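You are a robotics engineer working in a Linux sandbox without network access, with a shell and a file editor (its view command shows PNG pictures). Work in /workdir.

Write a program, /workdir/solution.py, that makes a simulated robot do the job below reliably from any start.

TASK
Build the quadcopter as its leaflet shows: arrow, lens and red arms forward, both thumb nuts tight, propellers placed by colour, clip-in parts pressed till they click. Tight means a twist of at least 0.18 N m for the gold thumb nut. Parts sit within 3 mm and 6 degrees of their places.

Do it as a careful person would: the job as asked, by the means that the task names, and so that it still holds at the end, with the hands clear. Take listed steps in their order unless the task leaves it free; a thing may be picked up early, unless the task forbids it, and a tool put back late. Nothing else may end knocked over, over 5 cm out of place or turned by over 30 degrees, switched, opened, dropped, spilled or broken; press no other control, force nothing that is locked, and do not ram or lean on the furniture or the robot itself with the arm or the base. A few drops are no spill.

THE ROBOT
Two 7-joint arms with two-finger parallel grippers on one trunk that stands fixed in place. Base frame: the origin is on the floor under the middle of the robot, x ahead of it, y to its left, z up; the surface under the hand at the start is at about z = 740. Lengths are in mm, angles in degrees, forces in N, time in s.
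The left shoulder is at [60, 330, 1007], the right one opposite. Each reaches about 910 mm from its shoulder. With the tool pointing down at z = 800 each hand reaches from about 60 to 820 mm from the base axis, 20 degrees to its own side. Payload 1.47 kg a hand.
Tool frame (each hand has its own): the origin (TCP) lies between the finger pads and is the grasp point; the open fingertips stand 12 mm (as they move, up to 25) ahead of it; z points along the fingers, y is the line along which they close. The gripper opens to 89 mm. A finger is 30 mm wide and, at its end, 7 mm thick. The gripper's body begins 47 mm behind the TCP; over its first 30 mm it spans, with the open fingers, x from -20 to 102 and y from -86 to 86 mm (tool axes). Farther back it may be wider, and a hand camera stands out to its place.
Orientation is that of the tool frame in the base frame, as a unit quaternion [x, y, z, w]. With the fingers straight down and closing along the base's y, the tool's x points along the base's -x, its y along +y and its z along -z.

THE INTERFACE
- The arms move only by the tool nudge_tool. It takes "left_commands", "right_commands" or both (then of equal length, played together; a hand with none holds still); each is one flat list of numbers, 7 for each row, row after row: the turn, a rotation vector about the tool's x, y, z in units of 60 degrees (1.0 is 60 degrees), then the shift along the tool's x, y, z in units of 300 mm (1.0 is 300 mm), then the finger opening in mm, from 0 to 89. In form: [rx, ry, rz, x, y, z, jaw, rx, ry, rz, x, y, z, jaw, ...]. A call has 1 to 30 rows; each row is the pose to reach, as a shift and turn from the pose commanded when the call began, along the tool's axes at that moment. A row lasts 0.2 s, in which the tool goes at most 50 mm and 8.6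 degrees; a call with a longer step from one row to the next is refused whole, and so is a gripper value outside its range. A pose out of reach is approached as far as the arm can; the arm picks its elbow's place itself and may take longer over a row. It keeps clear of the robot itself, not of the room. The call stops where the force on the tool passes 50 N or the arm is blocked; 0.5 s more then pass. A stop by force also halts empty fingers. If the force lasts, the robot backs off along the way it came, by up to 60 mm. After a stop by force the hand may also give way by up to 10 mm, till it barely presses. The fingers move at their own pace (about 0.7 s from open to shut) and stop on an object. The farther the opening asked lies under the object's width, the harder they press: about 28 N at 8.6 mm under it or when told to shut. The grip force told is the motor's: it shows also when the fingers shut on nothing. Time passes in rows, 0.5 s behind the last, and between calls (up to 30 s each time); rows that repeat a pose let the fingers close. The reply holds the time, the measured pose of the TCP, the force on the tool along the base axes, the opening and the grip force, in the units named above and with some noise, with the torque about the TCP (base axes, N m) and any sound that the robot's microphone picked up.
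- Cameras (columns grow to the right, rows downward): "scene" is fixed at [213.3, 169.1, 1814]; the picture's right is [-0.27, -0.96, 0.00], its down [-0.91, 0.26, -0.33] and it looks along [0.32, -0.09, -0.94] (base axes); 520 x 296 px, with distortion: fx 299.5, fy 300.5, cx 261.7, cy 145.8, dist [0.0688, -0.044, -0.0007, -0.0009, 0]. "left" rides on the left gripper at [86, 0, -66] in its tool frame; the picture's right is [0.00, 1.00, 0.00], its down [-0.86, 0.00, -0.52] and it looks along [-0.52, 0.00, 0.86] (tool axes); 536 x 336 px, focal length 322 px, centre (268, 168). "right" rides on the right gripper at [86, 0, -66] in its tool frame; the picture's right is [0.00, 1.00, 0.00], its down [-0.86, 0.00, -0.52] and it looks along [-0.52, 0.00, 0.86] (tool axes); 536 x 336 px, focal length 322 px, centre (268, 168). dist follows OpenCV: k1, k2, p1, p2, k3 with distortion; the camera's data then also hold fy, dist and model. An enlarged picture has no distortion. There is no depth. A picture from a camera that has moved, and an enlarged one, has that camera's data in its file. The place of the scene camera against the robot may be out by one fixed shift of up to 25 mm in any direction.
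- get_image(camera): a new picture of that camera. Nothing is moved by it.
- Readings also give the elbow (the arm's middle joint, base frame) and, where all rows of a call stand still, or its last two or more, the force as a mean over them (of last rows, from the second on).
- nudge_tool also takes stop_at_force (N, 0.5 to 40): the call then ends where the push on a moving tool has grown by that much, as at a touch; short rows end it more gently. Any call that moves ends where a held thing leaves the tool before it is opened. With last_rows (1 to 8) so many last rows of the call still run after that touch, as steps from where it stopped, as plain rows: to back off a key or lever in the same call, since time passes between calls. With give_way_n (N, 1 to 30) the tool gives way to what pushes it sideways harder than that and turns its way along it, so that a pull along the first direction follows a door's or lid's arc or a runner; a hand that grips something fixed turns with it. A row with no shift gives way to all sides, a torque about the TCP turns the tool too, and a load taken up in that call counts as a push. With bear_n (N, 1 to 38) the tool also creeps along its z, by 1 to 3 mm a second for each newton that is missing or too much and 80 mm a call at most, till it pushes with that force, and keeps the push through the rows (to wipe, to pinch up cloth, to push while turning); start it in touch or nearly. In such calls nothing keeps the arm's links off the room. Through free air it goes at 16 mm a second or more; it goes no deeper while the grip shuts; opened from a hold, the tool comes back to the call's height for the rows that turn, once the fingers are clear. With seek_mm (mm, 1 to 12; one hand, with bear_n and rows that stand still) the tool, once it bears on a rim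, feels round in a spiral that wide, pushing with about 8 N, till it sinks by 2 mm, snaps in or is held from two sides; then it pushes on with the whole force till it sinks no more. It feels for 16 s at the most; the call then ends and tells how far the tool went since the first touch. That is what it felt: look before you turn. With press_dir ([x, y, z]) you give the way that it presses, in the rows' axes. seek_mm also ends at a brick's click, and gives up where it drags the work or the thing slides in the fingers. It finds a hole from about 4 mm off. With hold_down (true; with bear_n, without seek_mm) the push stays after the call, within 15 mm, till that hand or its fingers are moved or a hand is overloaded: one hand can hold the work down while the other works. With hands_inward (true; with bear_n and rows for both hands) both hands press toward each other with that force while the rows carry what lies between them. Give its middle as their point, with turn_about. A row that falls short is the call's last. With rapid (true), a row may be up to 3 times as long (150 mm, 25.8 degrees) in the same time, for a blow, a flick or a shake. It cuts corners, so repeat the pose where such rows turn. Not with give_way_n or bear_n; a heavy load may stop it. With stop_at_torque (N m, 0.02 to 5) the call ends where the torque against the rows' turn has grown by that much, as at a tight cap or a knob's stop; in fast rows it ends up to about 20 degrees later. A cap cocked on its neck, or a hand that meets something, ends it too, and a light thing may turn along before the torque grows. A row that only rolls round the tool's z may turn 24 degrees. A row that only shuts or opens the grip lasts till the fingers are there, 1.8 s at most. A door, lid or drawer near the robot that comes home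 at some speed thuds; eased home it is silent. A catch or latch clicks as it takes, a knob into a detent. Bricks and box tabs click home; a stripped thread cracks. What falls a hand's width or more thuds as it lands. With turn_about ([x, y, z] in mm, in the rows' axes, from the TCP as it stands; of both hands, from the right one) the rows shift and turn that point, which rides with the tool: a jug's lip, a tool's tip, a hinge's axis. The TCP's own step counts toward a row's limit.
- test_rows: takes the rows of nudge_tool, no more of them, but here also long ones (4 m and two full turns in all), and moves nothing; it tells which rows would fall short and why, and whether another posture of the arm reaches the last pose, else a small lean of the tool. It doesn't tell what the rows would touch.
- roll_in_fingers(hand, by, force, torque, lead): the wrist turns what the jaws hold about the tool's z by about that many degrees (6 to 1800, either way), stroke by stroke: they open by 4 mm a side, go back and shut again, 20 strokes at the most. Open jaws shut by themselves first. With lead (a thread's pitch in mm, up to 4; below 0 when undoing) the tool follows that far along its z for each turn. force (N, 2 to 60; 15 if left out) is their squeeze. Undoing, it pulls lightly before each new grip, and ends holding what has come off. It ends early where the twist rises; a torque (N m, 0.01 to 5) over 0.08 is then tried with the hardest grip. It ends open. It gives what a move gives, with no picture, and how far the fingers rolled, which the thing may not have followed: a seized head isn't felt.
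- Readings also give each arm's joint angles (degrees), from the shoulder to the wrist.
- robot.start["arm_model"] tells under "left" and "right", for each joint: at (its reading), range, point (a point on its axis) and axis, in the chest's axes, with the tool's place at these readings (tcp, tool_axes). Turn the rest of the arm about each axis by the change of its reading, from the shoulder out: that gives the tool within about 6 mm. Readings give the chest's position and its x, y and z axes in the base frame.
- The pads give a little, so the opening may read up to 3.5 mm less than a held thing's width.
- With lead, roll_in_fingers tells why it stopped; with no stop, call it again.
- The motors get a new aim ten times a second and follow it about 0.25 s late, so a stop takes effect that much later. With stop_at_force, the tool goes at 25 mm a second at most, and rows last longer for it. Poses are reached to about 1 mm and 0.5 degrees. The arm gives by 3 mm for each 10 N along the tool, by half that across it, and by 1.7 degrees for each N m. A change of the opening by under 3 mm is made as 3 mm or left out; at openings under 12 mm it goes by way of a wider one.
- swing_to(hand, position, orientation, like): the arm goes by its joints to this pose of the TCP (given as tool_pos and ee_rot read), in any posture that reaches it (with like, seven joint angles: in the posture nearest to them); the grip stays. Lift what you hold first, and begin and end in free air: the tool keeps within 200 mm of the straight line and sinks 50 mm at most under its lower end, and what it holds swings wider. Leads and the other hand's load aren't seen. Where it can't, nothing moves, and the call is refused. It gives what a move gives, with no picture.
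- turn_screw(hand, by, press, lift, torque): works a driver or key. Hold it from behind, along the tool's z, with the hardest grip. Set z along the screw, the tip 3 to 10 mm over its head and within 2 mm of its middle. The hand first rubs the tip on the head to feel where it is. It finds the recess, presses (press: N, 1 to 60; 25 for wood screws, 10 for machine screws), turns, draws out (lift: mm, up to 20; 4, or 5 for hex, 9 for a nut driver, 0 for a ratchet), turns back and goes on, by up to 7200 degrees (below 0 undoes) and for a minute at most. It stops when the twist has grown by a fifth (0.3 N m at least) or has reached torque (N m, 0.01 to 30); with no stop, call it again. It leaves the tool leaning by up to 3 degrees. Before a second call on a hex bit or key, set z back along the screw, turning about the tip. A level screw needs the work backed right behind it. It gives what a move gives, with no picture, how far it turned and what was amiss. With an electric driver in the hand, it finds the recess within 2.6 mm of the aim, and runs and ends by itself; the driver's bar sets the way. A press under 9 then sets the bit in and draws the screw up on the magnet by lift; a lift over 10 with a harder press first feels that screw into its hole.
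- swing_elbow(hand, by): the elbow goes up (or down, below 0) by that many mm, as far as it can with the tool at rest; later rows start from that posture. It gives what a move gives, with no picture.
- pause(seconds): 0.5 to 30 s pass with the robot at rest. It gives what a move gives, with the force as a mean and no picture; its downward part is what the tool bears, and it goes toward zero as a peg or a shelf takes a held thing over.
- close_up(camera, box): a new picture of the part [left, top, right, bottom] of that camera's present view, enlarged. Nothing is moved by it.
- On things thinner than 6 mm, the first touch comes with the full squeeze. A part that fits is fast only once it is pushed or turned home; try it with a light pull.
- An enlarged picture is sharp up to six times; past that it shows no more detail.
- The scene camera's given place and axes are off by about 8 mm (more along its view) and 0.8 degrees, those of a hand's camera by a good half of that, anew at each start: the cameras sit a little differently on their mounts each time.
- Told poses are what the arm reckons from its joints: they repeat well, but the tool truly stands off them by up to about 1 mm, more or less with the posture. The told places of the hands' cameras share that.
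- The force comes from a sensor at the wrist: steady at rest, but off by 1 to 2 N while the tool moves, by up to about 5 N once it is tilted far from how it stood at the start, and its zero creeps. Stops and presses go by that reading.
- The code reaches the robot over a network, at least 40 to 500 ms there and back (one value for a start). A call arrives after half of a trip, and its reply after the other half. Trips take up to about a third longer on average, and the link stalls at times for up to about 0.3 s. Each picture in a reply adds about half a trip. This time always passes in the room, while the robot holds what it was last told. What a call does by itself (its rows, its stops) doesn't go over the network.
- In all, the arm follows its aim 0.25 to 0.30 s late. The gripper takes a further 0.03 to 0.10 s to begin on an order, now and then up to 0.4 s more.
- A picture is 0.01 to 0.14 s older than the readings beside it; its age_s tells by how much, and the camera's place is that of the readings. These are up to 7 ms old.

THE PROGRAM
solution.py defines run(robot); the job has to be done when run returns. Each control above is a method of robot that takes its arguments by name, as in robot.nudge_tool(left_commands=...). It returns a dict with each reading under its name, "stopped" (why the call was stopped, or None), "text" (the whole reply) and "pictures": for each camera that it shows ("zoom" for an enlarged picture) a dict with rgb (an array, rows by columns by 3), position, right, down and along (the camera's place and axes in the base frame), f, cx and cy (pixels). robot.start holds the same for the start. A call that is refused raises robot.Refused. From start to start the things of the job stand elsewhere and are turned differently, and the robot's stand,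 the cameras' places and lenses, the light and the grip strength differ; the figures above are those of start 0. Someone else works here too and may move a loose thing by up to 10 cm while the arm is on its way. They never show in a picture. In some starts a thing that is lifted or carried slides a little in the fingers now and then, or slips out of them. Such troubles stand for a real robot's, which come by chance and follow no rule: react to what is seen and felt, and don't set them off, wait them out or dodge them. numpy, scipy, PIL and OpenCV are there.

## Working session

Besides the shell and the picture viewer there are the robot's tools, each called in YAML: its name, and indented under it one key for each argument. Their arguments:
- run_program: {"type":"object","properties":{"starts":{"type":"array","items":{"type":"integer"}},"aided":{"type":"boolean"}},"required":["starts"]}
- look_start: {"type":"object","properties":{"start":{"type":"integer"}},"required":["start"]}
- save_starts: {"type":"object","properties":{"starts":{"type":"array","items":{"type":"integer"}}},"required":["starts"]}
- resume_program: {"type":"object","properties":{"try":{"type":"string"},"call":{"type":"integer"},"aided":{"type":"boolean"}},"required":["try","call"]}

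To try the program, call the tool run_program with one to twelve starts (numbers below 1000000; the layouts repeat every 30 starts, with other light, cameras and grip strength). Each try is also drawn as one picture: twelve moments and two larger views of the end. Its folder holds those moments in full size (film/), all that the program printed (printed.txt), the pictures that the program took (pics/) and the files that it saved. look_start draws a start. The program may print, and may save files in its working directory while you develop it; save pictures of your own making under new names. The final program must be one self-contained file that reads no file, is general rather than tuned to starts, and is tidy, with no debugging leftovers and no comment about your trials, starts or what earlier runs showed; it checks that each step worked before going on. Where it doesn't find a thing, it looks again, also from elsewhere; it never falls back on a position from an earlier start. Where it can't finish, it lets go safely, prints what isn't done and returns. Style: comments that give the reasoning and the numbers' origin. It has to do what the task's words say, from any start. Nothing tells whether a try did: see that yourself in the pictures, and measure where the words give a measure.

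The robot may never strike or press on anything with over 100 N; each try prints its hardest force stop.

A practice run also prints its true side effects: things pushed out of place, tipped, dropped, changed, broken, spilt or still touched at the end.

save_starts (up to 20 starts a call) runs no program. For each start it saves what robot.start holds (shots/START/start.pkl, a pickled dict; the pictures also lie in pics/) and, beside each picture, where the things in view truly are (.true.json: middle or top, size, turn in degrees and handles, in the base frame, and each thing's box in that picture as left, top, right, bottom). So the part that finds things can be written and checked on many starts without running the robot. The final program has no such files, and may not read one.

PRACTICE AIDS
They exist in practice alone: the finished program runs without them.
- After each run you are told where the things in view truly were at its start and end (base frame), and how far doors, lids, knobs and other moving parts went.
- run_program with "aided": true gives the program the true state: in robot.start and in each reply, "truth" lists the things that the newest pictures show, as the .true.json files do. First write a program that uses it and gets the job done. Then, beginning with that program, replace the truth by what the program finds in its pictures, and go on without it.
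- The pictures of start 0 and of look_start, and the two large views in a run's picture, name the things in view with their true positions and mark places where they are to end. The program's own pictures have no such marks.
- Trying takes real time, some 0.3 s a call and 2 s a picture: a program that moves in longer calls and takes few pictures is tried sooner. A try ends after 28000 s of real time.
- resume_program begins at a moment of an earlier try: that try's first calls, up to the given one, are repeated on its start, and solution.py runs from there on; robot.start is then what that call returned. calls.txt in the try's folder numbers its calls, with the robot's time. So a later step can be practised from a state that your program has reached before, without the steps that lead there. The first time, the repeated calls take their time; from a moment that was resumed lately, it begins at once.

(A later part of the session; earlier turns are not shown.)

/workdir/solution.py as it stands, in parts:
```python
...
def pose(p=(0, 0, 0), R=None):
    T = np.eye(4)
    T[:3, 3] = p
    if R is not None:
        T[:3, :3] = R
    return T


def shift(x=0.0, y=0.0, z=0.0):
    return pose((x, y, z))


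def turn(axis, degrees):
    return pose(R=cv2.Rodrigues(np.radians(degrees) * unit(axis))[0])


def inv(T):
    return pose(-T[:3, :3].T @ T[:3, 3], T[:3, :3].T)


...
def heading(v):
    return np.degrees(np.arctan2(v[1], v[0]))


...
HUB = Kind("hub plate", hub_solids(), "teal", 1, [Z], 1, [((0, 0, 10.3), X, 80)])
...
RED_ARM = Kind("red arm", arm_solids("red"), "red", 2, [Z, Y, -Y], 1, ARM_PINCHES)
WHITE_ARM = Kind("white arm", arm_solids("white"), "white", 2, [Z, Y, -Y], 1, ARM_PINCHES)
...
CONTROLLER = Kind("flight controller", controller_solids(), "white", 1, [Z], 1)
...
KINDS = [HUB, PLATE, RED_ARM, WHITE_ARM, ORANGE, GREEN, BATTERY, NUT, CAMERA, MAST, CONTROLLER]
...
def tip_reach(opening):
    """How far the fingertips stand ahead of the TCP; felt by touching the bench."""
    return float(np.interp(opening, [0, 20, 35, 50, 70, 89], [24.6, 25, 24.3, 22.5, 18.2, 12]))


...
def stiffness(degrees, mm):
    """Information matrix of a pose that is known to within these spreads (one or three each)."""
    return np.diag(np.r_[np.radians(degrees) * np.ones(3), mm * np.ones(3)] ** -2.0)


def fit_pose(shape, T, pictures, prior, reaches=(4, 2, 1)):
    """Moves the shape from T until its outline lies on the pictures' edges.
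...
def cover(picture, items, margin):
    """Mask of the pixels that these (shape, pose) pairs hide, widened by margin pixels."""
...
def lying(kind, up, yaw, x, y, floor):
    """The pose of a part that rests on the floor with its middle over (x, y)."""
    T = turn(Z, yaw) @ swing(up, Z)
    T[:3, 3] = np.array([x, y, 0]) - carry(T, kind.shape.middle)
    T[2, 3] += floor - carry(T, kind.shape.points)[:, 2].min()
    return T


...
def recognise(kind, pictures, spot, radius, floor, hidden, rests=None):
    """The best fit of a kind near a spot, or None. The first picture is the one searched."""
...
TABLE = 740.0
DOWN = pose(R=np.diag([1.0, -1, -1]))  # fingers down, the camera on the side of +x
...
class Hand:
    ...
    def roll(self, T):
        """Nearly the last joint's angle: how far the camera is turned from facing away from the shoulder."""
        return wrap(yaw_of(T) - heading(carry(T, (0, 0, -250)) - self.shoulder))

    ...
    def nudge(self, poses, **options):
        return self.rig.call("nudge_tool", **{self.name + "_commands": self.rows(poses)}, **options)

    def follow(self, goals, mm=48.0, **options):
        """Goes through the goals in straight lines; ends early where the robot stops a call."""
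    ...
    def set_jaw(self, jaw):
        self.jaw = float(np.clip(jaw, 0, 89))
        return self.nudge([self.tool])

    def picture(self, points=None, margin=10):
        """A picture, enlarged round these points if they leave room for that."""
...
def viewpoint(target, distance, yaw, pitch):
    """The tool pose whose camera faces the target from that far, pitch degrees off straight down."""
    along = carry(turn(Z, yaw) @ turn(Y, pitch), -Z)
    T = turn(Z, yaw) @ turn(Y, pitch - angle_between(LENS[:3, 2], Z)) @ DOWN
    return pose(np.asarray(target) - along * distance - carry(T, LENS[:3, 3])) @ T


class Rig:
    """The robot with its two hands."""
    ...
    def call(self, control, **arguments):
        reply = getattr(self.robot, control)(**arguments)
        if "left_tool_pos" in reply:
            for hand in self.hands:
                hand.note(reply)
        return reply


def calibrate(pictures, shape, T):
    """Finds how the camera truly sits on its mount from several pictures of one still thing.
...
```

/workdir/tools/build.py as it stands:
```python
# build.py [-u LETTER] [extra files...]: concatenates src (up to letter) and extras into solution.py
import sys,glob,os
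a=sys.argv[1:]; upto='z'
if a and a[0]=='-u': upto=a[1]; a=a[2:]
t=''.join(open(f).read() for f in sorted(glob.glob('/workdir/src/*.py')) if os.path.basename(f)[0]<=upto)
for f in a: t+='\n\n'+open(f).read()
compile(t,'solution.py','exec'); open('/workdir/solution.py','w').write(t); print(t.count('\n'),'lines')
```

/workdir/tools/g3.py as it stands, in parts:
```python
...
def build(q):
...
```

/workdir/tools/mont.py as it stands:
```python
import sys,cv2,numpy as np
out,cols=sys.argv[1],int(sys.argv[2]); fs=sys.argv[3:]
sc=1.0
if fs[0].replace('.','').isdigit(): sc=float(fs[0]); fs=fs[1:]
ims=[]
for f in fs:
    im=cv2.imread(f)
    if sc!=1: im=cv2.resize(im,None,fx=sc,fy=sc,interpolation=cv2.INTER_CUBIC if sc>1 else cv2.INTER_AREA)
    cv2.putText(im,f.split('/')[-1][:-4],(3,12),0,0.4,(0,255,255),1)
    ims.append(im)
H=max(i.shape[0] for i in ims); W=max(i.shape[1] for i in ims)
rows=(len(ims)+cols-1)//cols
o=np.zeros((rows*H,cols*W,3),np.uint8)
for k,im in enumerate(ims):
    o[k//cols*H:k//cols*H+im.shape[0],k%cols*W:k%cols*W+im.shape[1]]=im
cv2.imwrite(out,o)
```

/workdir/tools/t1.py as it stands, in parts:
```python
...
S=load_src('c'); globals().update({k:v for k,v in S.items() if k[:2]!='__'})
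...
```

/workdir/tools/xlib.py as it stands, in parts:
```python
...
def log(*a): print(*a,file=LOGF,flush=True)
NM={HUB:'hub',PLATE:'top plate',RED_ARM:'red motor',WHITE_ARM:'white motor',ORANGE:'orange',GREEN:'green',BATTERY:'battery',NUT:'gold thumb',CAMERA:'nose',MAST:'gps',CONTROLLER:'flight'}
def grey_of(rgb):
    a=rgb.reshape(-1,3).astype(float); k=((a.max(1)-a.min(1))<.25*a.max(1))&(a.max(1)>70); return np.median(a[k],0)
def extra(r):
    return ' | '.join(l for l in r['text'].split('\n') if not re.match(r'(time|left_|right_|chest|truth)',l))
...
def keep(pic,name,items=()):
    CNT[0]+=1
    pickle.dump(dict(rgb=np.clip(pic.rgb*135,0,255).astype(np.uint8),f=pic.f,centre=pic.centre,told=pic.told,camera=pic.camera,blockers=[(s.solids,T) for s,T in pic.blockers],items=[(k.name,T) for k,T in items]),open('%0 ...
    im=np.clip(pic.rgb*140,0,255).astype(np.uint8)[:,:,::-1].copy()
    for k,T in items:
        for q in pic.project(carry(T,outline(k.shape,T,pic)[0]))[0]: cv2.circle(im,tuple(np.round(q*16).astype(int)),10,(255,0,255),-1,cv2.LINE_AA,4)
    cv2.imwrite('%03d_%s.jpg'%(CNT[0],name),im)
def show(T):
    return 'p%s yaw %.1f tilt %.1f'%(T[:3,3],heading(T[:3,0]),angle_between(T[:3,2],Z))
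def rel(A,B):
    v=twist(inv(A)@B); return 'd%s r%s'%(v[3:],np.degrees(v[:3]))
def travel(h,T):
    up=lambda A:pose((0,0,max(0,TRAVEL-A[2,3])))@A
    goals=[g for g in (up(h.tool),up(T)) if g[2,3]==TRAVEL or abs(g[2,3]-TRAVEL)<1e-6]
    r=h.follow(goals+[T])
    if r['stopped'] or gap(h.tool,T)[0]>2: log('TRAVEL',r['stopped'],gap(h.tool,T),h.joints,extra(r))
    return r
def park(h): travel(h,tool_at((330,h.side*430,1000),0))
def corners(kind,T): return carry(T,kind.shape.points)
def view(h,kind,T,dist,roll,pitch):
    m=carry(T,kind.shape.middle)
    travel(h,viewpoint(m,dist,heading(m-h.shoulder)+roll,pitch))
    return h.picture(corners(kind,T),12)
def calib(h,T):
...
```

```bash
cd /workdir; python3 - <<'EOF'
import re
for l in open('runs/009_start1/log.txt'):
    l=re.sub(r"'truth': \[.*\]","",l); l=re.sub(r"\\ntruth.*?', '","', '",l)
    print(l.rstrip()[:700])
EOF
cat runs/009_start1/calls.txt | head -12 | cut -c1-150
```

```text
left [120. 125. 122.] [-0.1  -0.83  0.7 ] [  60.1  330.  1007. ]
right [116. 122. 120.] [-0.27 -1.07  0.47] [  60.1 -330.  1007. ]
left roll -109 [  34.2   41.     9.4   54.8    2.7   87.3 -107.3]
left roll -50 [ 39.7  42.9  -2.   71.9   4.   63.5 -51.8]
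left roll 17 [ 54.4  29.8 -17.7  94.7   6.5  41.2  12.1]
left roll 62 [ 50.   46.4 -27.   36.3   6.3  90.5  54.8]
left roll 120 [ 58.8  46.6 -33.2  70.1  21.5  71.3 108.2]
calib left d[-0.03  0.29 14.09] r[-0.15  0.6   0.31] p[575.93 -78.05 739.74] yaw -177.4 tilt 0.0 5 0.5334142236848985
    d[ 0.03 -0.05  0.03] r[ 0.05  0.01 -0.06] 0.89
    d[-0.05  0.22  0.15] r[ 0.17  0.01 -0.04] 0.78
    d[-0.05 -0.14 -0.07] r[ 0.03 -0.06  0.05] 0.63
    d[0.22 0.1  0.42] r[-0.25 -0.12 -0.04] 0.55
    d[-0.14 -0.08 -0.15] r[-0.03  0.05  0.02] 0.68
right roll -109 [-11.6  25.2  46.4  87.4 -26.2  80.2 122.2]
right roll -50 [-17.3  37.6  53.4  98.4 -37.5  60.6  73.2]
right roll 17 [-40.3  37.7  73.3 114.  -46.2  45.2  13.9]
right roll 62 [-27.7  45.6  86.6  77.2 -36.7  83.5 -35.1]
right roll 120 [-29.   59.9  81.   94.8 -56.8  79.6 -85.8]
calib right d[1.7 2.4 1.9] r[-0.1   0.09 -0.18] p[576.   -77.77 739.13] yaw -177.4 tilt 0.0 5 0.4975671282475504
    d[-0.2  -0.27  0.61] r[ 0.26  0.01 -0.04] 0.75
    d[-0.06  0.22  0.04] r[-0.02 -0.16  0.03] 0.59
    d[-0.05  0.28 -0.09] r[-0.07  0.17 -0.06] 0.65
    d[-0.04 -0.31  0.91] r[-0.31  0.17  0.09] 0.59
    d[ 0.37 -0.01 -0.28] r[0.   0.02 0.  ] 0.83
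L vs R d[-0.08 -0.28 -0.62] r[ 0.02  0.02 -0.02]
4 {'stopped': None, 'text': 'right hand would fall short: row 3, 4 (row 3: the arm is stretched; short by 109.0 mm and 35.0 degrees; no clear posture reaches the last pose from here)', 'right hand would fall short': 'row 3, 4 (row 3: the arm is stretched; short by 109.0 mm and 35.0 degrees; no clear posture reaches the last pose from here)', , 'pictures': {}}
1 {'stopped': None, 'text': 'every row is in reach', 'every row is in reach': '', , 'pictures': {}}
1 {'stopped': None, 'text': 'every row is in reach', 'every row is in reach': '', , 'pictures': {}}
4 {'stopped': None, 'text': 'right hand would fall short: row 4 (row 4: the arm is stretched; short by 68.0 mm and 26.0 degrees; no clear posture reaches the last pose from here; it does with the tool turned by [30.0, 0.0, 0.0] degrees about the base axes)', 'right hand would fall short': 'row 4 (row 4: the arm is stretched; short by 68.0 mm and 26.0 degrees; no clear posture reaches the last pose from here; it does with the tool turned by [30.0, 0.0, 0.0] degrees about the base axes)', , 'pictures': {}}
4 {'stopped': None, 'text': 'every row is in reach', 'every row is in reach': '', , 'pictures': {}}
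hub grip 79.9 [-0.2  0.1  0.2] right joints allow a turn about the tool's z of: [270.0, -140.0]
lift 79.9 [ 0.4 -0.1 -1.5] right joints allow a turn about the tool's z of: [230.0, -140.0]
TRAVEL None (np.float64(4.449317094928852), np.float64(0.36419157566409976)) [-10.2  35.4  56.1 124.  -44.3  44.1  75.3] right joints allow a turn about the tool's z of: [170.0, -260.0]
down stopped in row 3 (right hand): the force on the tool changed by as much as was asked; the commanded pose now lies on the row's line, as far along as the tool got d[ -0.01  -1.68 -13.73] r[-0.02 -0.11 -0.  ] [ 0.  -0.3 -0.3] right joints allow a turn about the tool's z of: [170.0, -260.0] | stopped in row 3 (right hand): the force on the tool changed by as much as was asked; the commanded pose now lies on the row's line, as far along as the tool got
hub p[399.33  -4.15 744.53] yaw 90.6 tilt 6.3 d[-6.17  0.88 -9.3 ] r[-0.49  6.25  0.5 ] 0.5813859727981169
1 4.7 s nudge_tool
2 5.8 s nudge_tool
3 8.2 s nudge_tool
4 8.4 s close_up
5 11.3 s nudge_tool
6 11.5 s get_image
7 15.3 s nudge_tool
8 15.6 s close_up
9 17.9 s nudge_tool
10 18.1 s close_up
11 21.0 s nudge_tool
12 21.2 s get_image
```

```bash
cd /workdir
cat >> tools/xlib.py <<'EOF'
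class Fake:
    def __init__(s,robot,start): s.r=robot; s.start=start
    def __getattr__(s,n): return getattr(s.r,n)
def restore(robot,st):
    rig=Rig(Fake(robot,st['start'])); rig.call('pause',seconds=.5)
    for h in rig.hands: h.correction,h.grey=st[h.name]
    return rig
def store(rig,st,name='state.pkl'):
    s=rig.robot.start
    st['start']={k:v for k,v in s.items() if k not in('pictures','text')}
    st['start']['pictures']={k:dict(v,rgb=np.zeros(v['rgb'].shape,np.uint8)[:,:,:0]) for k,v in s['pictures'].items()}
    for h in rig.hands: st[h.name]=(h.correction,h.grey)
    pickle.dump(st,open(name,'wb'))
KN={k.name:k for k in KINDS}
def ex(r): return ' | '.join(l[:160] for l in extra(r).split(' | ') if 'joints allow' not in l)
def locate(h,kind,spot,floor,roll=0,dist=230,rests=None):
    m=np.array([spot[0],spot[1],floor+12])
    travel(h,viewpoint(m,dist,heading(m-h.shoulder)+roll,15))
    r=kind.shape.radius+10
    p=h.picture(m+np.array([[r,0,0],[-r,0,0],[0,r,0],[0,-r,0]]),0)
    f=recognise(kind,[p],m,12,floor,cover(p,p.blockers,6),rests); keep(p,'loc',[(kind,f.T)])
    log('locate',kind.name,show(f.T),round(f.share,2))
    return f.T,p
def pick(h,kind,T,p,options,width,extra_open=16):
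    # options: tool poses in the part's frame
    goal=min((T@o for o in options),key=lambda A:abs(h.roll(A))); o=inv(T)@goal
    h.jaw=min(89,width+extra_open)
    travel(h,goal@shift(z=-55))
    q=h.picture(corners(kind,T),8)
    f=fit_pose(kind.shape,T,[p,q],stiffness(3,3),(3,2,1)); log(' refit',rel(T,f.T),round(f.share,2)); T=f.T; keep(q,'pre',[(kind,T)])
    goal=T@o
    h.follow([goal@shift(z=-25)]); r=h.follow([goal],mm=5,stop_at_force=6)
    log(' at grasp',rel(goal,h.tool),h.force,ex(r))
    r=h.set_jaw(0); G=inv(h.tool)@T; log(' shut',h.opening,r[h.name+'_grip_force'],h.force,ex(r))
    r=h.follow([shift(z=30)@h.tool],mm=10); log(' lift',h.opening,h.force,ex(r))
    h.follow([shift(z=60)@h.tool])
    q=h.picture(corners(kind,h.tool@G),8)
    f=fit_pose(kind.shape,q.tool@G,[q],stiffness(2,1.5),(3,2,1,.7)); keep(q,'held',[(kind,f.T)])
    log(' in hand',rel(q.tool@G,f.T),round(f.share,2),'sig',np.sqrt(np.diag(np.linalg.inv(f.information+stiffness(2,1.5))))*np.r_[57,57,57,1,1,1],'y',(inv(q.tool)@f.T)[1,3])
    return inv(q.tool)@f.T
def aim(h,kind,G,base,B,seat,hover,others=(),folds=1):
    # base kind at pose B; seat in base frame
    seat=min((seat@turn(Z,360*k/folds) for k in range(folds)),key=lambda s:abs(h.roll(B@s@inv(G))))
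    travel(h,B@shift(z=hover)@seat@inv(G))
    q=h.picture(np.vstack([corners(kind,h.tool@G),corners(base,B)]),5)
    bl=list(q.blockers)
    f=fit_pose(kind.shape,q.tool@G,[q],stiffness(1,.7),(2,1,.7)); log(' held',rel(q.tool@G,f.T),round(f.share,2)); G=inv(q.tool)@f.T
    q.blockers=bl+[(kind.shape,f.T)]+[(k.shape,B@s) for k,s in others]
    g=fit_pose(base.shape,B,[q],np.diag(np.r_[np.radians([.2,.2,2]),2,2,.5]**-2.),(3,2,1,.7)); log(' base',rel(B,g.T),round(g.share,2),round(g.matched)); B=g.T
    keep(q,'aim',[(base,B)]); q.blockers=bl; keep(q,'aim',[(kind,f.T)])
    h.tool=q.tool
    h.follow([B@shift(z=hover)@seat@inv(G)])
    return G,B,seat
def probe(h,G,S,z0,z1,limit=35,step=1.0):
    # steps down from z0 to z1 above seat S, logging force
    h.follow([S@shift(z=z0)@inv(G)],mm=10); rig=h.rig; rig.call('pause',seconds=.5); f0=h.force.copy(); cmd=z0
    while cmd>z1:
        r=h.nudge([pose(-step*S[:3,2])@h.tool]*2); cmd-=step
        e=inv(S)@h.tool@G; F=h.force-f0
        log('   cmd %.1f'%cmd,e[:3,3],'F',F,h.opening,ex(r))
        if F[2]>limit: break
def leave(h,width,S):
    h.set_jaw(width+12); h.follow([pose(S[:3,2]*70)@h.tool],mm=25)
def check(h,kind,S,others,name='chk'):
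    ps=[view(h,kind,S,190,a,35) for a in (h.roll(h.tool),)]
    for q in ps: q.blockers+=others
    f=fit_pose(kind.shape,S,ps,stiffness(3,3),(3,2,1,.7)); log(' CHECK',kind.name,rel(S,f.T),round(f.share,2))
    for q in ps: keep(q,name,[(kind,f.T)])
    return f.T
def down(x,y,z,yaw): return shift(x,y,z)@turn(Z,yaw)@DOWN
EOF
cat > tools/x2.py <<'EOF'
def run(robot):
    rig=Rig(robot); L,R=rig.hands
    tr=robot.start['truth']; st={}
    for h in rig.hands: h.grey=grey_of(robot.start['pictures'][h.name]['rgb'])
    t=[t for t in tr if 'hub' in t['name']][0]
    H=lying(HUB,Z,t['yaw'],*t['centre'][:2],TABLE)
    park(R); calib(L,H); park(L); H=calib(R,H)
    get=lambda k:[t for t in tr if NM[k] in t['name']]
    T,p=locate(R,CONTROLLER,get(CONTROLLER)[0]['centre'],TABLE)
    G=pick(R,CONTROLLER,T,p,[down(0,0,7+tip_reach(32),a) for a in (0,90,180,270)],32)
    G,H,seat=aim(R,CONTROLLER,G,HUB,H,shift(z=12),25)
    probe(R,G,H@seat,9,-12,30); leave(R,32,H@seat); check(R,CONTROLLER,H@seat,[(HUB.shape,H)])
    p=view(R,HUB,H,240,0,20); H=fit_pose(HUB.shape,H,[p],stiffness(3,4)).T
    best=min((H@down(0,0,3+tip_reach(80),a) for a in (90,-90)),key=lambda A:abs(R.roll(A)))
    R.jaw=89
    travel(R,shift(z=40)@best); R.follow([best],mm=15,stop_at_force=8); r=R.set_jaw(0); log('hub grip',R.opening,R.force,ex(r))
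    G=inv(R.tool)@H
    goal=min((shift(370,-100,TABLE)@turn(Z,a)@inv(G) for a in (90,-90)),key=lambda A:abs(R.roll(A)))
    travel(R,shift(z=10)@goal); r=R.follow([shift(z=-3)@goal],mm=2,stop_at_force=4); log('down',rel(goal,R.tool),R.force,ex(r))
    R.set_jaw(89); H=R.tool@G
    p=view(R,HUB,H,240,0,20); f=fit_pose(HUB.shape,H,[p],stiffness(3,4)); log('hub',show(f.T),rel(H,f.T),f.share); H=f.T
    park(R); others=[(CONTROLLER,shift(z=12))]
    for kind,t,a in [(RED_ARM,t,a) for t,a in zip(get(RED_ARM),(45,135))]+[(WHITE_ARM,t,a) for t,a in zip(get(WHITE_ARM),(225,315))]:
        T,p=locate(L,kind,t['centre'],TABLE+8,rests=[Z])
        G=pick(L,kind,T,p,[down(-20,0,21+tip_reach(18),b) for b in (0,180)],18)
        G,H,seat=aim(L,kind,G,HUB,H,turn(Z,a)@shift(100),30,others)
        probe(L,G,H@seat,19 if a==45 else 19,-10,25,1 if a in(45,225) else 2); leave(L,18,H@seat); check(L,kind,H@seat,[(HUB.shape,H)])
        others.append((kind,seat))
    st.update(hub=H,others=[(k.name,s) for k,s in others]); store(rig,st)
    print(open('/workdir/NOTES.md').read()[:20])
EOF
python3 tools/build.py tools/xlib.py tools/x2.py
```

```text
932 lines
```

run_program:
  starts: [1]
  aided: true

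```text
start 1: the program ran to its end; ended at 333 s after 239 calls; force stops 0; side effects: none; picture: runs/010_start1/film.png
truly, at the start (base frame, mm): quadcopter hub plate middle [576.0, -80.0, 764.0], turned -178.0 degrees; red motor arm middle [444.0, 153.0, 779.0], turned 106.0 degrees; red motor arm middle [552.0, 183.0, 779.0], turned 106.0 degrees; white motor arm middle [498.0, 168.0, 779.0], turned 106.0 degrees; white motor arm middle [606.0, 198.0, 779.0], turned 106.0 degrees; top plate middle [682.0, 319.0, 754.0], turned -88.0 degrees; orange push-on propeller middle [507.0, -375.0, 761.0], turned 0.0 degrees; green push-on propeller middle [607.0, -375.0, 761.0], turned 0.0 degrees; orange push-on propeller middle [686.0, -266.0, 747.0], turned -95.0 degrees; green push-on propeller middle [553.0, -331.0, 757.0], turned -180.0 degrees; flight controller middle [407.0, -44.0, 748.0], turned -32.0 degrees; gold thumb nut middle [712.0, -377.0, 759.0], turned 90.0 degrees; gold thumb nut middle [712.0, -435.0, 759.0], turned 90.0 degrees; clip-in battery middle [913.0, -321.0, 753.0], turned 35.0 degrees; nose camera middle [331.0, -325.0, 755.0], turned -61.0 degrees; gps mast middle [857.0, -472.0, 762.0], turned -167.0 degrees
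truly, at the end (base frame, mm): quadcopter hub plate middle [368.0, -99.0, 764.0], turned 90.0 degrees; red motor arm middle [300.0, -30.0, 771.0], turned 136.0 degrees; red motor arm middle [341.0, -108.0, 783.0], turned -123.0 degrees; white motor arm middle [415.0, -135.0, 773.0], turned -5.0 degrees; white motor arm middle [439.0, -30.0, 771.0], turned 45.0 degrees; top plate middle [682.0, 319.0, 754.0], turned -88.0 degrees; orange push-on propeller middle [686.0, -266.0, 747.0], turned -95.0 degrees; flight controller middle [371.0, -108.0, 762.0], turned 91.0 degrees; clip-in battery middle [913.0, -321.0, 753.0], turned 35.0 degrees; nose camera middle [331.0, -325.0, 755.0], turned -61.0 degrees; gps mast middle [857.0, -472.0, 762.0], turned -167.0 degrees; arm board middle [574.0, 189.0, 749.0], turned -74.0 degrees; propeller board middle [647.0, -375.0, 754.0], turned -90.0 degrees; blue speed controller middle [497.0, -750.0, 748.0], turned -6.0 degrees
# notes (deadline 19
```

```bash
cd /workdir; sed -n '24,200p' runs/010_start1/log.txt | cut -c1-200
```

```text
locate flight controller p[406.38 -44.88 740.51] yaw -32.5 tilt 1.8 0.98
 refit d[ 0.01 -0.25 -0.74] r[-0.41 -0.12  0.11] 0.91
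 at grasp d[-0.41  0.37  0.11] r[-0.1   0.21 -0.23] [ 0.  -0.2  0.2] 
 shut 32.1 27.7 [-0.2  0.1  0.1] 
 lift 32.1 [-0.2 -0.1 -0.1] 
 in hand d[0.59 0.98 1.36] r[-2.57  0.61 -0.85] 0.4 sig [1.55 1.05 1.26 0.35 0.7  0.66] y 0.26078010138326135
 held d[ 0.05  0.13 -0.08] r[-0.06  0.02 -0.02] 0.12
 base d[-0.06  0.69  0.29] r[ 0.02 -0.06 -0.08] 0.63 384
   cmd 8.0 [0.5  0.13 7.87] F [-0.1  0.2  0.2] 32.1 
   cmd 7.0 [0.4  0.14 7.17] F [0.  0.1 0.1] 32.1 
   cmd 6.0 [ 0.14 -0.1   7.06] F [0. 0. 2.] 32.1 
   cmd 5.0 [ 0.04 -0.09  7.06] F [-1.1 -0.8  4.7] 32.1 
   cmd 4.0 [-0.2  -0.32  7.06] F [-1.7 -1.2  6.3] 32.1 
   cmd 3.0 [-0.28 -0.3   6.84] F [-1.7 -0.1  6.9] 32.1 
   cmd 2.0 [-0.38 -0.29  6.84] F [-1.7 -0.2  7.1] 32.1 
   cmd 1.0 [-0.42 -0.35  6.84] F [-2.  -1.5  9. ] 32.1 
   cmd 0.0 [-0.72 -0.32  6.54] F [-3.4 -1.2 10.6] 32.1 
   cmd -1.0 [-0.97 -0.47  6.54] F [-3.6 -2.4 12.4] 32.1 
   cmd -2.0 [-1.43 -0.89  6.44] F [-4.4 -2.2 13.9] 32.1 
   cmd -3.0 [-1.68 -1.03  6.43] F [-4.3 -2.2 15.2] 32.1 
   cmd -4.0 [-1.88 -1.12  6.33] F [-5.2 -2.7 17.2] 32.1 
   cmd -5.0 [-2.02 -1.16  6.23] F [-4.2 -2.4 18.1] 32.1 
   cmd -6.0 [-2.02 -1.16  6.13] F [-4.9 -2.3 19.6] 32.1 
   cmd -7.0 [-2.18 -1.11  6.13] F [-5.5 -2.9 21.7] 32.1 
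   cmd -8.0 [-2.18 -1.11  6.13] F [-6.3 -3.5 23.5] 32.1 
   cmd -9.0 [-2.33 -1.16  6.14] F [-7.  -3.9 25.4] 32.1 
   cmd -10.0 [-2.24 -1.17  6.05] F [-7.7 -4.3 27.3] 32.1 
   cmd -11.0 [-2.34 -1.17  6.05] F [-8.3 -4.8 29. ] 32.1 
   cmd -12.0 [-2.49 -1.22  5.95] F [-9.1 -5.3 31. ] 32.1 
 CHECK flight controller d[-1.07  0.86  4.4 ] r[-1.46  0.44  0.01] 0.43
hub grip 79.7 [-0.4  0.   1.5] 
down d[-0.2   0.15  0.62] r[-0.13  0.09 -0.17] [-0.1 -0.1 -1.2] stopped in row 7 (right hand): the force on the tool changed by as much as was asked; the commanded pose now lies on the row's line, as 
hub p[369.01 -99.86 737.97] yaw 90.4 tilt 0.2 d[ 0.24  1.02 -1.51] r[0.26 0.   0.18] 0.6204251582747448
locate red arm p[440.88 153.18 747.36] yaw 106.0 tilt 4.1 0.65
 refit d[ 0.36 -2.04  0.06] r[-3.49 -1.09 -0.2 ] 0.76
 at grasp d[ 0.08 -0.08  0.37] r[ 0.07 -0.25  0.09] [ 0.2 -0.1  0.2] 
 shut 21.9 28.1 [ 0.1 -0.1  0.2] 
 lift 21.9 [ 0.1 -0.2 -0.7] 
 in hand d[-0.26 -0.3  -0.27] r[-0.4   0.3  -0.15] 0.97 sig [1.05 0.47 0.14 0.28 0.61 0.49] y -0.32599052103125814
 held d[-0.27 -0.01  0.13] r[-0.02  0.16  0.02] 0.99
 base d[ 0.85 -1.19  1.5 ] r[ 0.12 -0.07  0.3 ] 0.78 387
   cmd 18.0 [-0.16  0.25 19.  ] F [-0.1  0.   0.1] 21.9 
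   cmd 17.0 [-0.3   0.24 17.6 ] F [ 0.  -0.1  0. ] 21.9 
   cmd 16.0 [-0.31  0.1  16.3 ] F [ 0.   0.  -0.1] 21.9 
   cmd 15.0 [-0.24  0.16 14.9 ] F [ 0.  -0.1  0. ] 21.9 
   cmd 14.0 [-0.39  0.16 13.9 ] F [ 0.   0.  -0.1] 21.9 
   cmd 13.0 [-0.32  0.09 14.  ] F [0. 0. 0.] 21.9 
   cmd 12.0 [-0.32  0.22 12.8 ] F [-0.2 -0.1 -0.2] 21.9 
   cmd 11.0 [-0.25  0.14 11.6 ] F [-0.2  0.  -0.2] 21.9 
   cmd 10.0 [-0.19  0.07 10.4 ] F [-0.3  0.  -0.2] 21.9 
   cmd 9.0 [-0.54  0.28  9.4 ] F [ 0.   0.1 -0.1] 21.9 
   cmd 8.0 [-0.4   0.13  8.  ] F [ 0.  -0.1 -0.2] 21.9 
   cmd 7.0 [-0.4   0.13  8.1 ] F [ 0.  -0.1 -0.3] 21.9 
   cmd 6.0 [-0.41  0.12  6.8 ] F [ 0.   0.1 -0.1] 21.9 
   cmd 5.0 [-0.27  0.26  5.8 ] F [ 0.  -0.1 -0.1] 21.9 
   cmd 4.0 [-0.13  0.25  4.6 ] F [ 0.   0.  -0.3] 21.9 
   cmd 3.0 [-0.35  0.18  3.3 ] F [ 0.  -0.1 -0.2] 21.9 
   cmd 2.0 [-0.21  0.17  2.1 ] F [ 0.   0.  -0.4] 21.9 
   cmd 1.0 [-0.14  0.24  2.1 ] F [-0.1 -0.1 -0.3] 21.9 
   cmd 0.0 [-0.35  0.17  0.9 ] F [ 0.   0.  -0.1] 21.9 
   cmd -1.0 [-0.45  0.17  0.33] F [ 0.4 -0.8  2.3] 21.9 
   cmd -2.0 [-0.38  0.24  0.23] F [-1.1  0.8  6.2] 21.9 
   cmd -3.0 [-0.45  0.17  0.23] F [-1.   0.7  6.4] 21.9 
   cmd -4.0 [-0.83 -0.11  0.28] F [-1.4  1.5 10.4] 21.9 
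   cmd -5.0 [-0.9  -0.18  0.28] F [-1.3  1.4 10.4] 21.9 
   cmd -6.0 [-1.09 -0.06  0.23] F [-2.1  2.3 13.1] 21.9 
   cmd -7.0 [-1.23 -0.34  0.13] F [-2.9  3.2 15.8] 21.9 
   cmd -8.0 [-1.38 -0.34  0.13] F [-3.7  4.2 18.6] 21.9 
   cmd -9.0 [-1.52 -0.34  0.03] F [-3.4  3.6 20.1] 21.9 
   cmd -10.0 [-1.61 -0.3  -0.04] F [-3.2  5.2 22.8] 21.9 
 CHECK red arm d[-1.13 -0.12  0.58] r[-0.1   0.48 -0.16] 0.89
locate red arm p[551.27 183.95 747.81] yaw 105.9 tilt 0.9 0.74
 refit d[ 0.19 -0.09 -0.31] r[-0.24 -0.73 -0.19] 0.78
 at grasp d[-0.21 -0.48  0.41] r[-0.04 -0.11 -0.25] [-0.1 -0.1  0.6] 
 shut 21.9 28.1 [ 0.3 -0.1  0.3] 
 lift 21.9 [ 0.2 -0.1 -0.8] 
 in hand d[-0.28 -0.5  -0.65] r[0.05 0.3  0.53] 0.97 sig [1.08 0.47 0.15 0.28 0.63 0.49] y -0.013945018946742493
TRAVEL None (np.float64(98.22738039122613), np.float64(9.816043520469831)) [175.5 -58.2 -91.  103.  -58.7  82.1 131.6] left hand out of reach, approached as far as the arm can: row 15 (row 15: joint 1
 held d[-0.09 -0.01  0.22] r[-0.   -0.04  0.02] 0.98
 base d[-0.3   0.66  0.15] r[-0.03  0.04 -0.16] 0.64 385
   cmd 17.0 [-32.91  -6.51 115.51] F [ 0.1 -0.1  0.2] 21.9 
   cmd 15.0 [-32.92  -6.36 113.31] F [-0.1  0.1  0.2] 21.9 
   cmd 13.0 [-32.72  -6.71 110.7 ] F [-0.1  0.   0.1] 21.9 
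   cmd 11.0 [-32.94  -6.35 109.31] F [-0.1 -0.2  0. ] 21.9 
   cmd 9.0 [-32.95  -6.63 107.01] F [-0.1  0.1  0.2] 21.9 
   cmd 7.0 [-32.96  -6.63 105.61] F [0.  0.2 0.3] 21.9 
   cmd 5.0 [-32.86  -6.61 103.02] F [-0.1  0.   0.2] 21.9 
   cmd 3.0 [-32.98  -6.9  101.11] F [ 0.  -0.2  0.2] 21.9 
   cmd 1.0 [-33.06  -6.96  98.91] F [-0.1  0.   0.3] 21.9 
   cmd -1.0 [-32.93  -6.82  97.31] F [ 0.  -0.1  0.2] 21.9 
   cmd -3.0 [-33.36  -7.1   95.71] F [-0.1  0.   0.1] 21.9 
   cmd -5.0 [-33.54  -6.37  93.22] F [0.  0.1 0.1] 21.9 
   cmd -7.0 [-34.22  -6.09  91.51] F [-0.2  0.1  0.2] 21.9 
   cmd -9.0 [-34.23  -6.23  89.31] F [-0.1 -0.2  0.2] 21.9 
   cmd -11.0 [-34.33  -5.77  87.69] F [-0.1  0.1  0.2] 21.9 
TRAVEL None (np.float64(81.94495553841811), np.float64(5.921886913561361)) [175.4 -50.6 -92.5 100.8 -50.9  80.5 128.7] left hand out of reach, approached as far as the arm can: row 1 (row 1: joint 1 a
 CHECK red arm d[-0.56  0.22 -0.24] r[-0.12 -0.49 -0.15] 0.01
locate white arm p[496.84 168.67 747.58] yaw 105.8 tilt 0.4 0.63
 refit d[ 0.11  0.07 -0.27] r[-0.02 -0.41 -0.11] 0.71
 at grasp d[-0.95 -0.28  0.87] r[-0.12  0.16  0.03] [0.3 0.1 0. ] 
 shut 21.9 27.8 [ 0.  -0.3  0.1] 
 lift 21.9 [ 0.1  0.1 -0.8] 
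 in hand d[-0.14 -0.25  0.03] r[0.27 0.11 0.17] 0.63 sig [1.32 0.66 0.21 0.49 0.77 0.61] y -0.025671379288951357
TRAVEL None (np.float64(104.42579745928866), np.float64(20.6439845723236)) [ 175.2  -66.1  -90.4   89.9  -65.7   89.4 -118.8] left hand out of reach, approached as far as the arm can: row 18 (row 18: 
 held d[-1.15  0.    0.05] r[0.04 0.12 0.04] 0.87
 base d[-0.77  0.25  0.22] r[-0.03  0.01 -0.11] 0.63 173
   cmd 18.0 [-23.35  41.97 112.56] F [ 0.1 -0.1 -0.1] 18.1 
   cmd 17.0 [-23.42  41.91 112.36] F [ 0.  -0.1 -0.2] 18.1 
   cmd 16.0 [-23.56  42.05 110.96] F [-0.1 -0.1 -0.2] 18.1 
   cmd 15.0 [-23.2   42.13 109.47] F [ 0.  -0.2 -0.1] 18.1 
   cmd 14.0 [-23.2   42.13 109.27] F [ 0.  -0.1 -0.2] 18.1 
   cmd 13.0 [-23.41  41.93 107.76] F [ 0.  -0.1 -0.1] 18.1 
   cmd 12.0 [-23.62  41.86 106.86] F [ 0.   0.  -0.1] 18.1 
   cmd 11.0 [-23.62  41.86 106.66] F [ 0.2  0.  -0.1] 18.1 
   cmd 10.0 [-23.48  41.73 105.06] F [ 0.   0.  -0.3] 18.1 
   cmd 9.0 [-23.83  41.8  103.76] F [ 0.  -0.1 -0.1] 18.1 
   cmd 8.0 [-23.83  41.66 103.56] F [-0.1  0.  -0.2] 18.1 
   cmd 7.0 [-23.55  41.53 102.16] F [ 0.2 -0.1  0. ] 18.1 
   cmd 6.0 [-23.76  41.6  100.96] F [ 0.  -0.2 -0.1] 18.1 
   cmd 5.0 [-23.68  41.68  99.56] F [-0.3 -0.2 -0.2] 18.1 
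   cmd 4.0 [-23.68  41.68  99.76] F [-0.3 -0.2 -0.1] 18.1 
   cmd 3.0 [-23.4   41.68  98.26] F [ 0.  -0.1 -0.1] 18.1 
   cmd 2.0 [-23.46  41.76  96.76] F [-0.1 -0.1  0. ] 18.1 
   cmd 1.0 [-23.67  41.7   95.56] F [ 0.  -0.1 -0.1] 18.1 
   cmd 0.0 [-23.68  41.7   95.66] F [-0.1 -0.1 -0.1] 18.1 
   cmd -1.0 [-23.39  41.42  93.96] F [ 0.  -0.2 -0.2] 18.1 
   cmd -2.0 [-23.67  41.85  92.86] F [ 0.  -0.2 -0.2] 18.1 
   cmd -3.0 [-23.39  41.71  91.66] F [ 0.  -0.2 -0.1] 18.1 
   cmd -4.0 [-23.39  41.71  91.76] F [-0.1 -0.2  0. ] 18.1 
   cmd -5.0 [-23.17  41.65  90.16] F [-0.1 -0.2 -0.2] 18.1 
   cmd -6.0 [-23.24  41.58  88.66] F [ 0.1 -0.2 -0.2] 18.1 
   cmd -7.0 [-23.38  41.87  87.46] F [ 0.  -0.2 -0.2] 18.1 
   cmd -8.0 [-23.38  41.87  87.26] F [-0.1 -0.1 -0.1] 18.1 
   cmd -9.0 [-23.16  41.66  86.16] F [-0.1 -0.2 -0.2] 18.1 
   cmd -10.0 [-23.3   41.67  84.96] F [ 0.  -0.2 -0.2] 18.1 
TRAVEL None (np.float64(64.50697065026945), np.float64(5.053408511006558)) [ 175.3  -64.1  -92.2   89.9  -63.8   87.2 -121.4] left hand out of reach, approached as far as the arm can: row 2 (row 2: jo
 CHECK white arm d[-0.28 -0.3   0.64] r[ 0.49 -0.63 -1.62] 0.04
locate white arm p[605.02 199.12 747.4 ] yaw 105.7 tilt 0.1 0.59
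 refit d[ 0.03 -0.   -0.25] r[-0.21 -0.23 -0.04] 0.69
 at grasp d[ 0.4  -0.51  0.14] r[-0.26 -0.07 -0.16] [0.  0.  0.1] 
 shut 21.9 27.6 [-0.1 -0.2  0.2] 
 lift 21.9 [ 0.3  0.  -0.8] 
 in hand d[-1.28  0.11  0.75] r[ 0.38 -0.21  0.69] 0.66 sig [0.92 0.66 0.2  0.49 0.56 0.61] y 0.3409574060384557
 held d[-0.22  0.    0.11] r[-0.05  0.14  0.04] 0.53
 base d[ 0.02 -0.17  0.31] r[-0.08  0.   -0.07] 0.62 202
   cmd 17.0 [-0.78 -0.11 17.42] F [-0.6  0.3 -0.2] 21.9 
   cmd 15.0 [-0.56 -0.46 15.52] F [-0.5  0.3 -0.2] 21.9 
   cmd 13.0 [-0.41 -0.04 13.32] F [-0.4  0.  -0.2] 21.9 
   cmd 11.0 [-0.26 -0.18 11.32] F [-0.7  0.4 -0.1] 21.9 
   cmd 9.0 [-0.33 -0.25 10.22] F [-0.4  0.3 -0.2] 21.9 
   cmd 7.0 [-0.32 -0.4   7.42] F [-1.1  0.6  0.1] 21.9 
   cmd 5.0 [-0.39 -0.47  5.92] F [-1.1  0.8  0. ] 21.9 
   cmd 3.0 [-0.17 -0.26  3.32] F [-1.   0.7 -0.3] 21.9 
   cmd 1.0 [-0.23 -0.33  1.12] F [-0.8  0.8 -0.3] 21.9 
   cmd -1.0 [-0.3  -0.4   0.42] F [-1.4  1.   0.8] 21.9 
   cmd -3.0 [-0.33 -0.52  0.31] F [-2.6  3.4  6.4] 21.9 
   cmd -5.0 [-0.4  -0.59  0.31] F [-2.8  4.3  8.3] 21.9 
   cmd -7.0 [-0.39 -0.73  0.34] F [-3.8  6.  12.1] 21.9 
   cmd -9.0 [-0.55 -0.78  0.31] F [-4.5  7.9 16. ] 21.9 
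   cmd -11.0 [-0.66 -0.83  0.16] F [-3.9  7.5 19. ] 21.9 
 CHECK white arm d[-0.9  -0.46  0.66] r[0.4  0.77 0.19] 0.81
```

View /workdir/runs/010_start1/film.png

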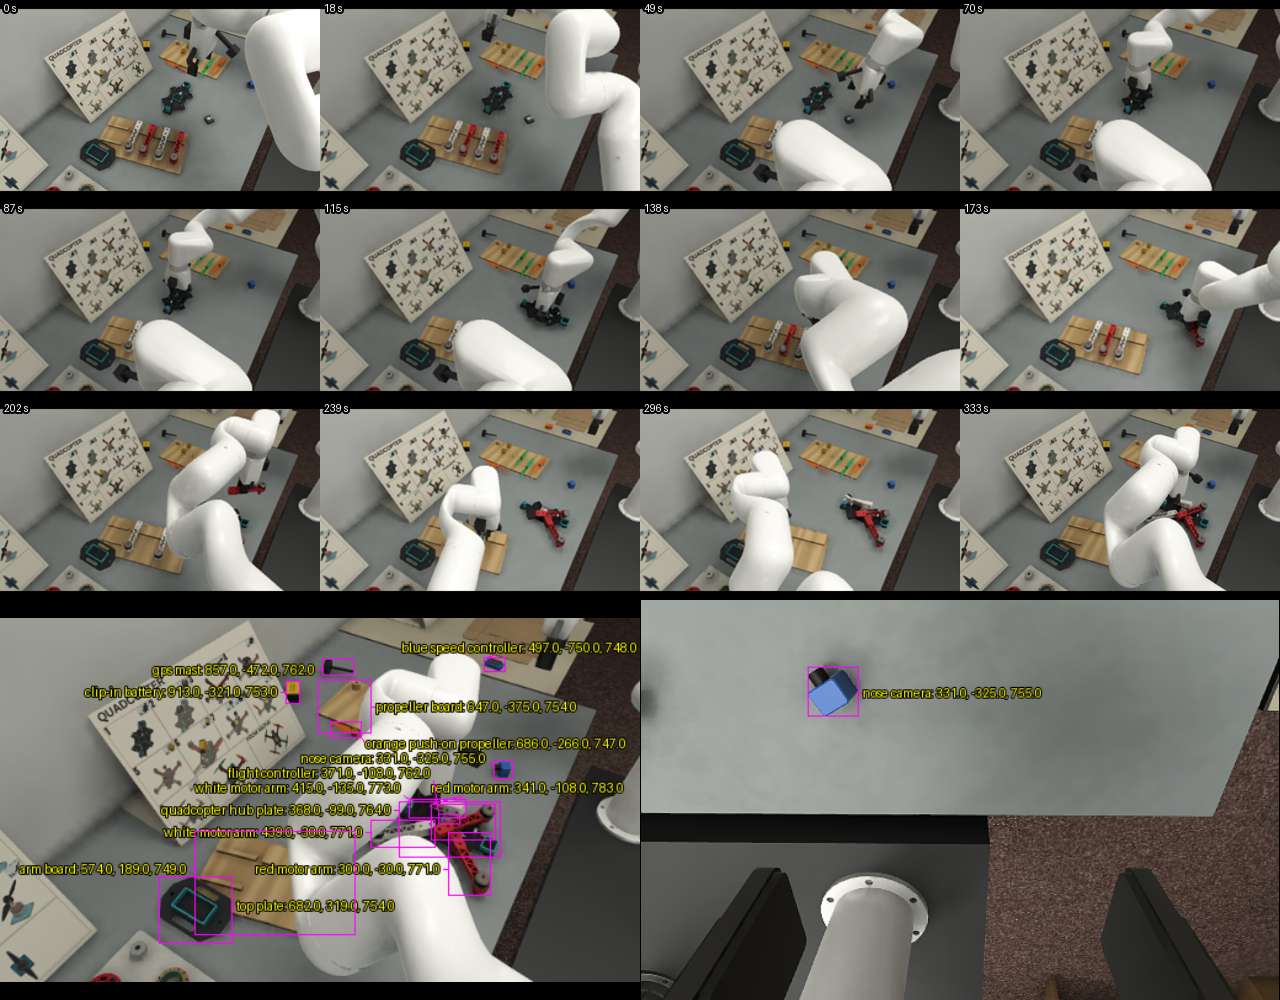

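```bash
cd /workdir; ls runs/010_start1/*.jpg | tr '\n' ' '; cd runs/010_start1; python3 ../../tools/mont.py ../../view/m.png 3 012_pre.jpg 013_held.jpg 014_aim.jpg 016_chk.jpg 018_pre.jpg 019_held.jpg 020_aim.jpg 022_chk.jpg 038_aim.jpg
```

```text
runs/010_start1/001_cal.jpg runs/010_start1/002_cal.jpg runs/010_start1/003_cal.jpg runs/010_start1/004_cal.jpg runs/010_start1/005_cal.jpg runs/010_start1/006_cal.jpg runs/010_start1/007_cal.jpg runs/010_start1/008_cal.jpg runs/010_start1/009_cal.jpg runs/010_start1/010_cal.jpg runs/010_start1/011_loc.jpg runs/010_start1/012_pre.jpg runs/010_start1/013_held.jpg runs/010_start1/014_aim.jpg runs/010_start1/015_aim.jpg runs/010_start1/016_chk.jpg runs/010_start1/017_loc.jpg runs/010_start1/018_pre.jpg runs/010_start1/019_held.jpg runs/010_start1/020_aim.jpg runs/010_start1/021_aim.jpg runs/010_start1/022_chk.jpg runs/010_start1/023_loc.jpg runs/010_start1/024_pre.jpg runs/010_start1/025_held.jpg runs/010_start1/026_aim.jpg runs/010_start1/027_aim.jpg runs/010_start1/028_chk.jpg runs/010_start1/029_loc.jpg runs/010_start1/030_pre.jpg runs/010_start1/031_held.jpg runs/010_start1/032_aim.jpg runs/010_start1/033_aim.jpg runs/010_start1/034_chk.jpg runs/010_start1/035_loc.jpg runs/010_start1/036_pre.jpg runs/010_start1/037_held.jpg runs/010_start1/038_aim.jpg runs/010_start1/039_aim.jpg runs/010_start1/040_chk.jpg 
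```

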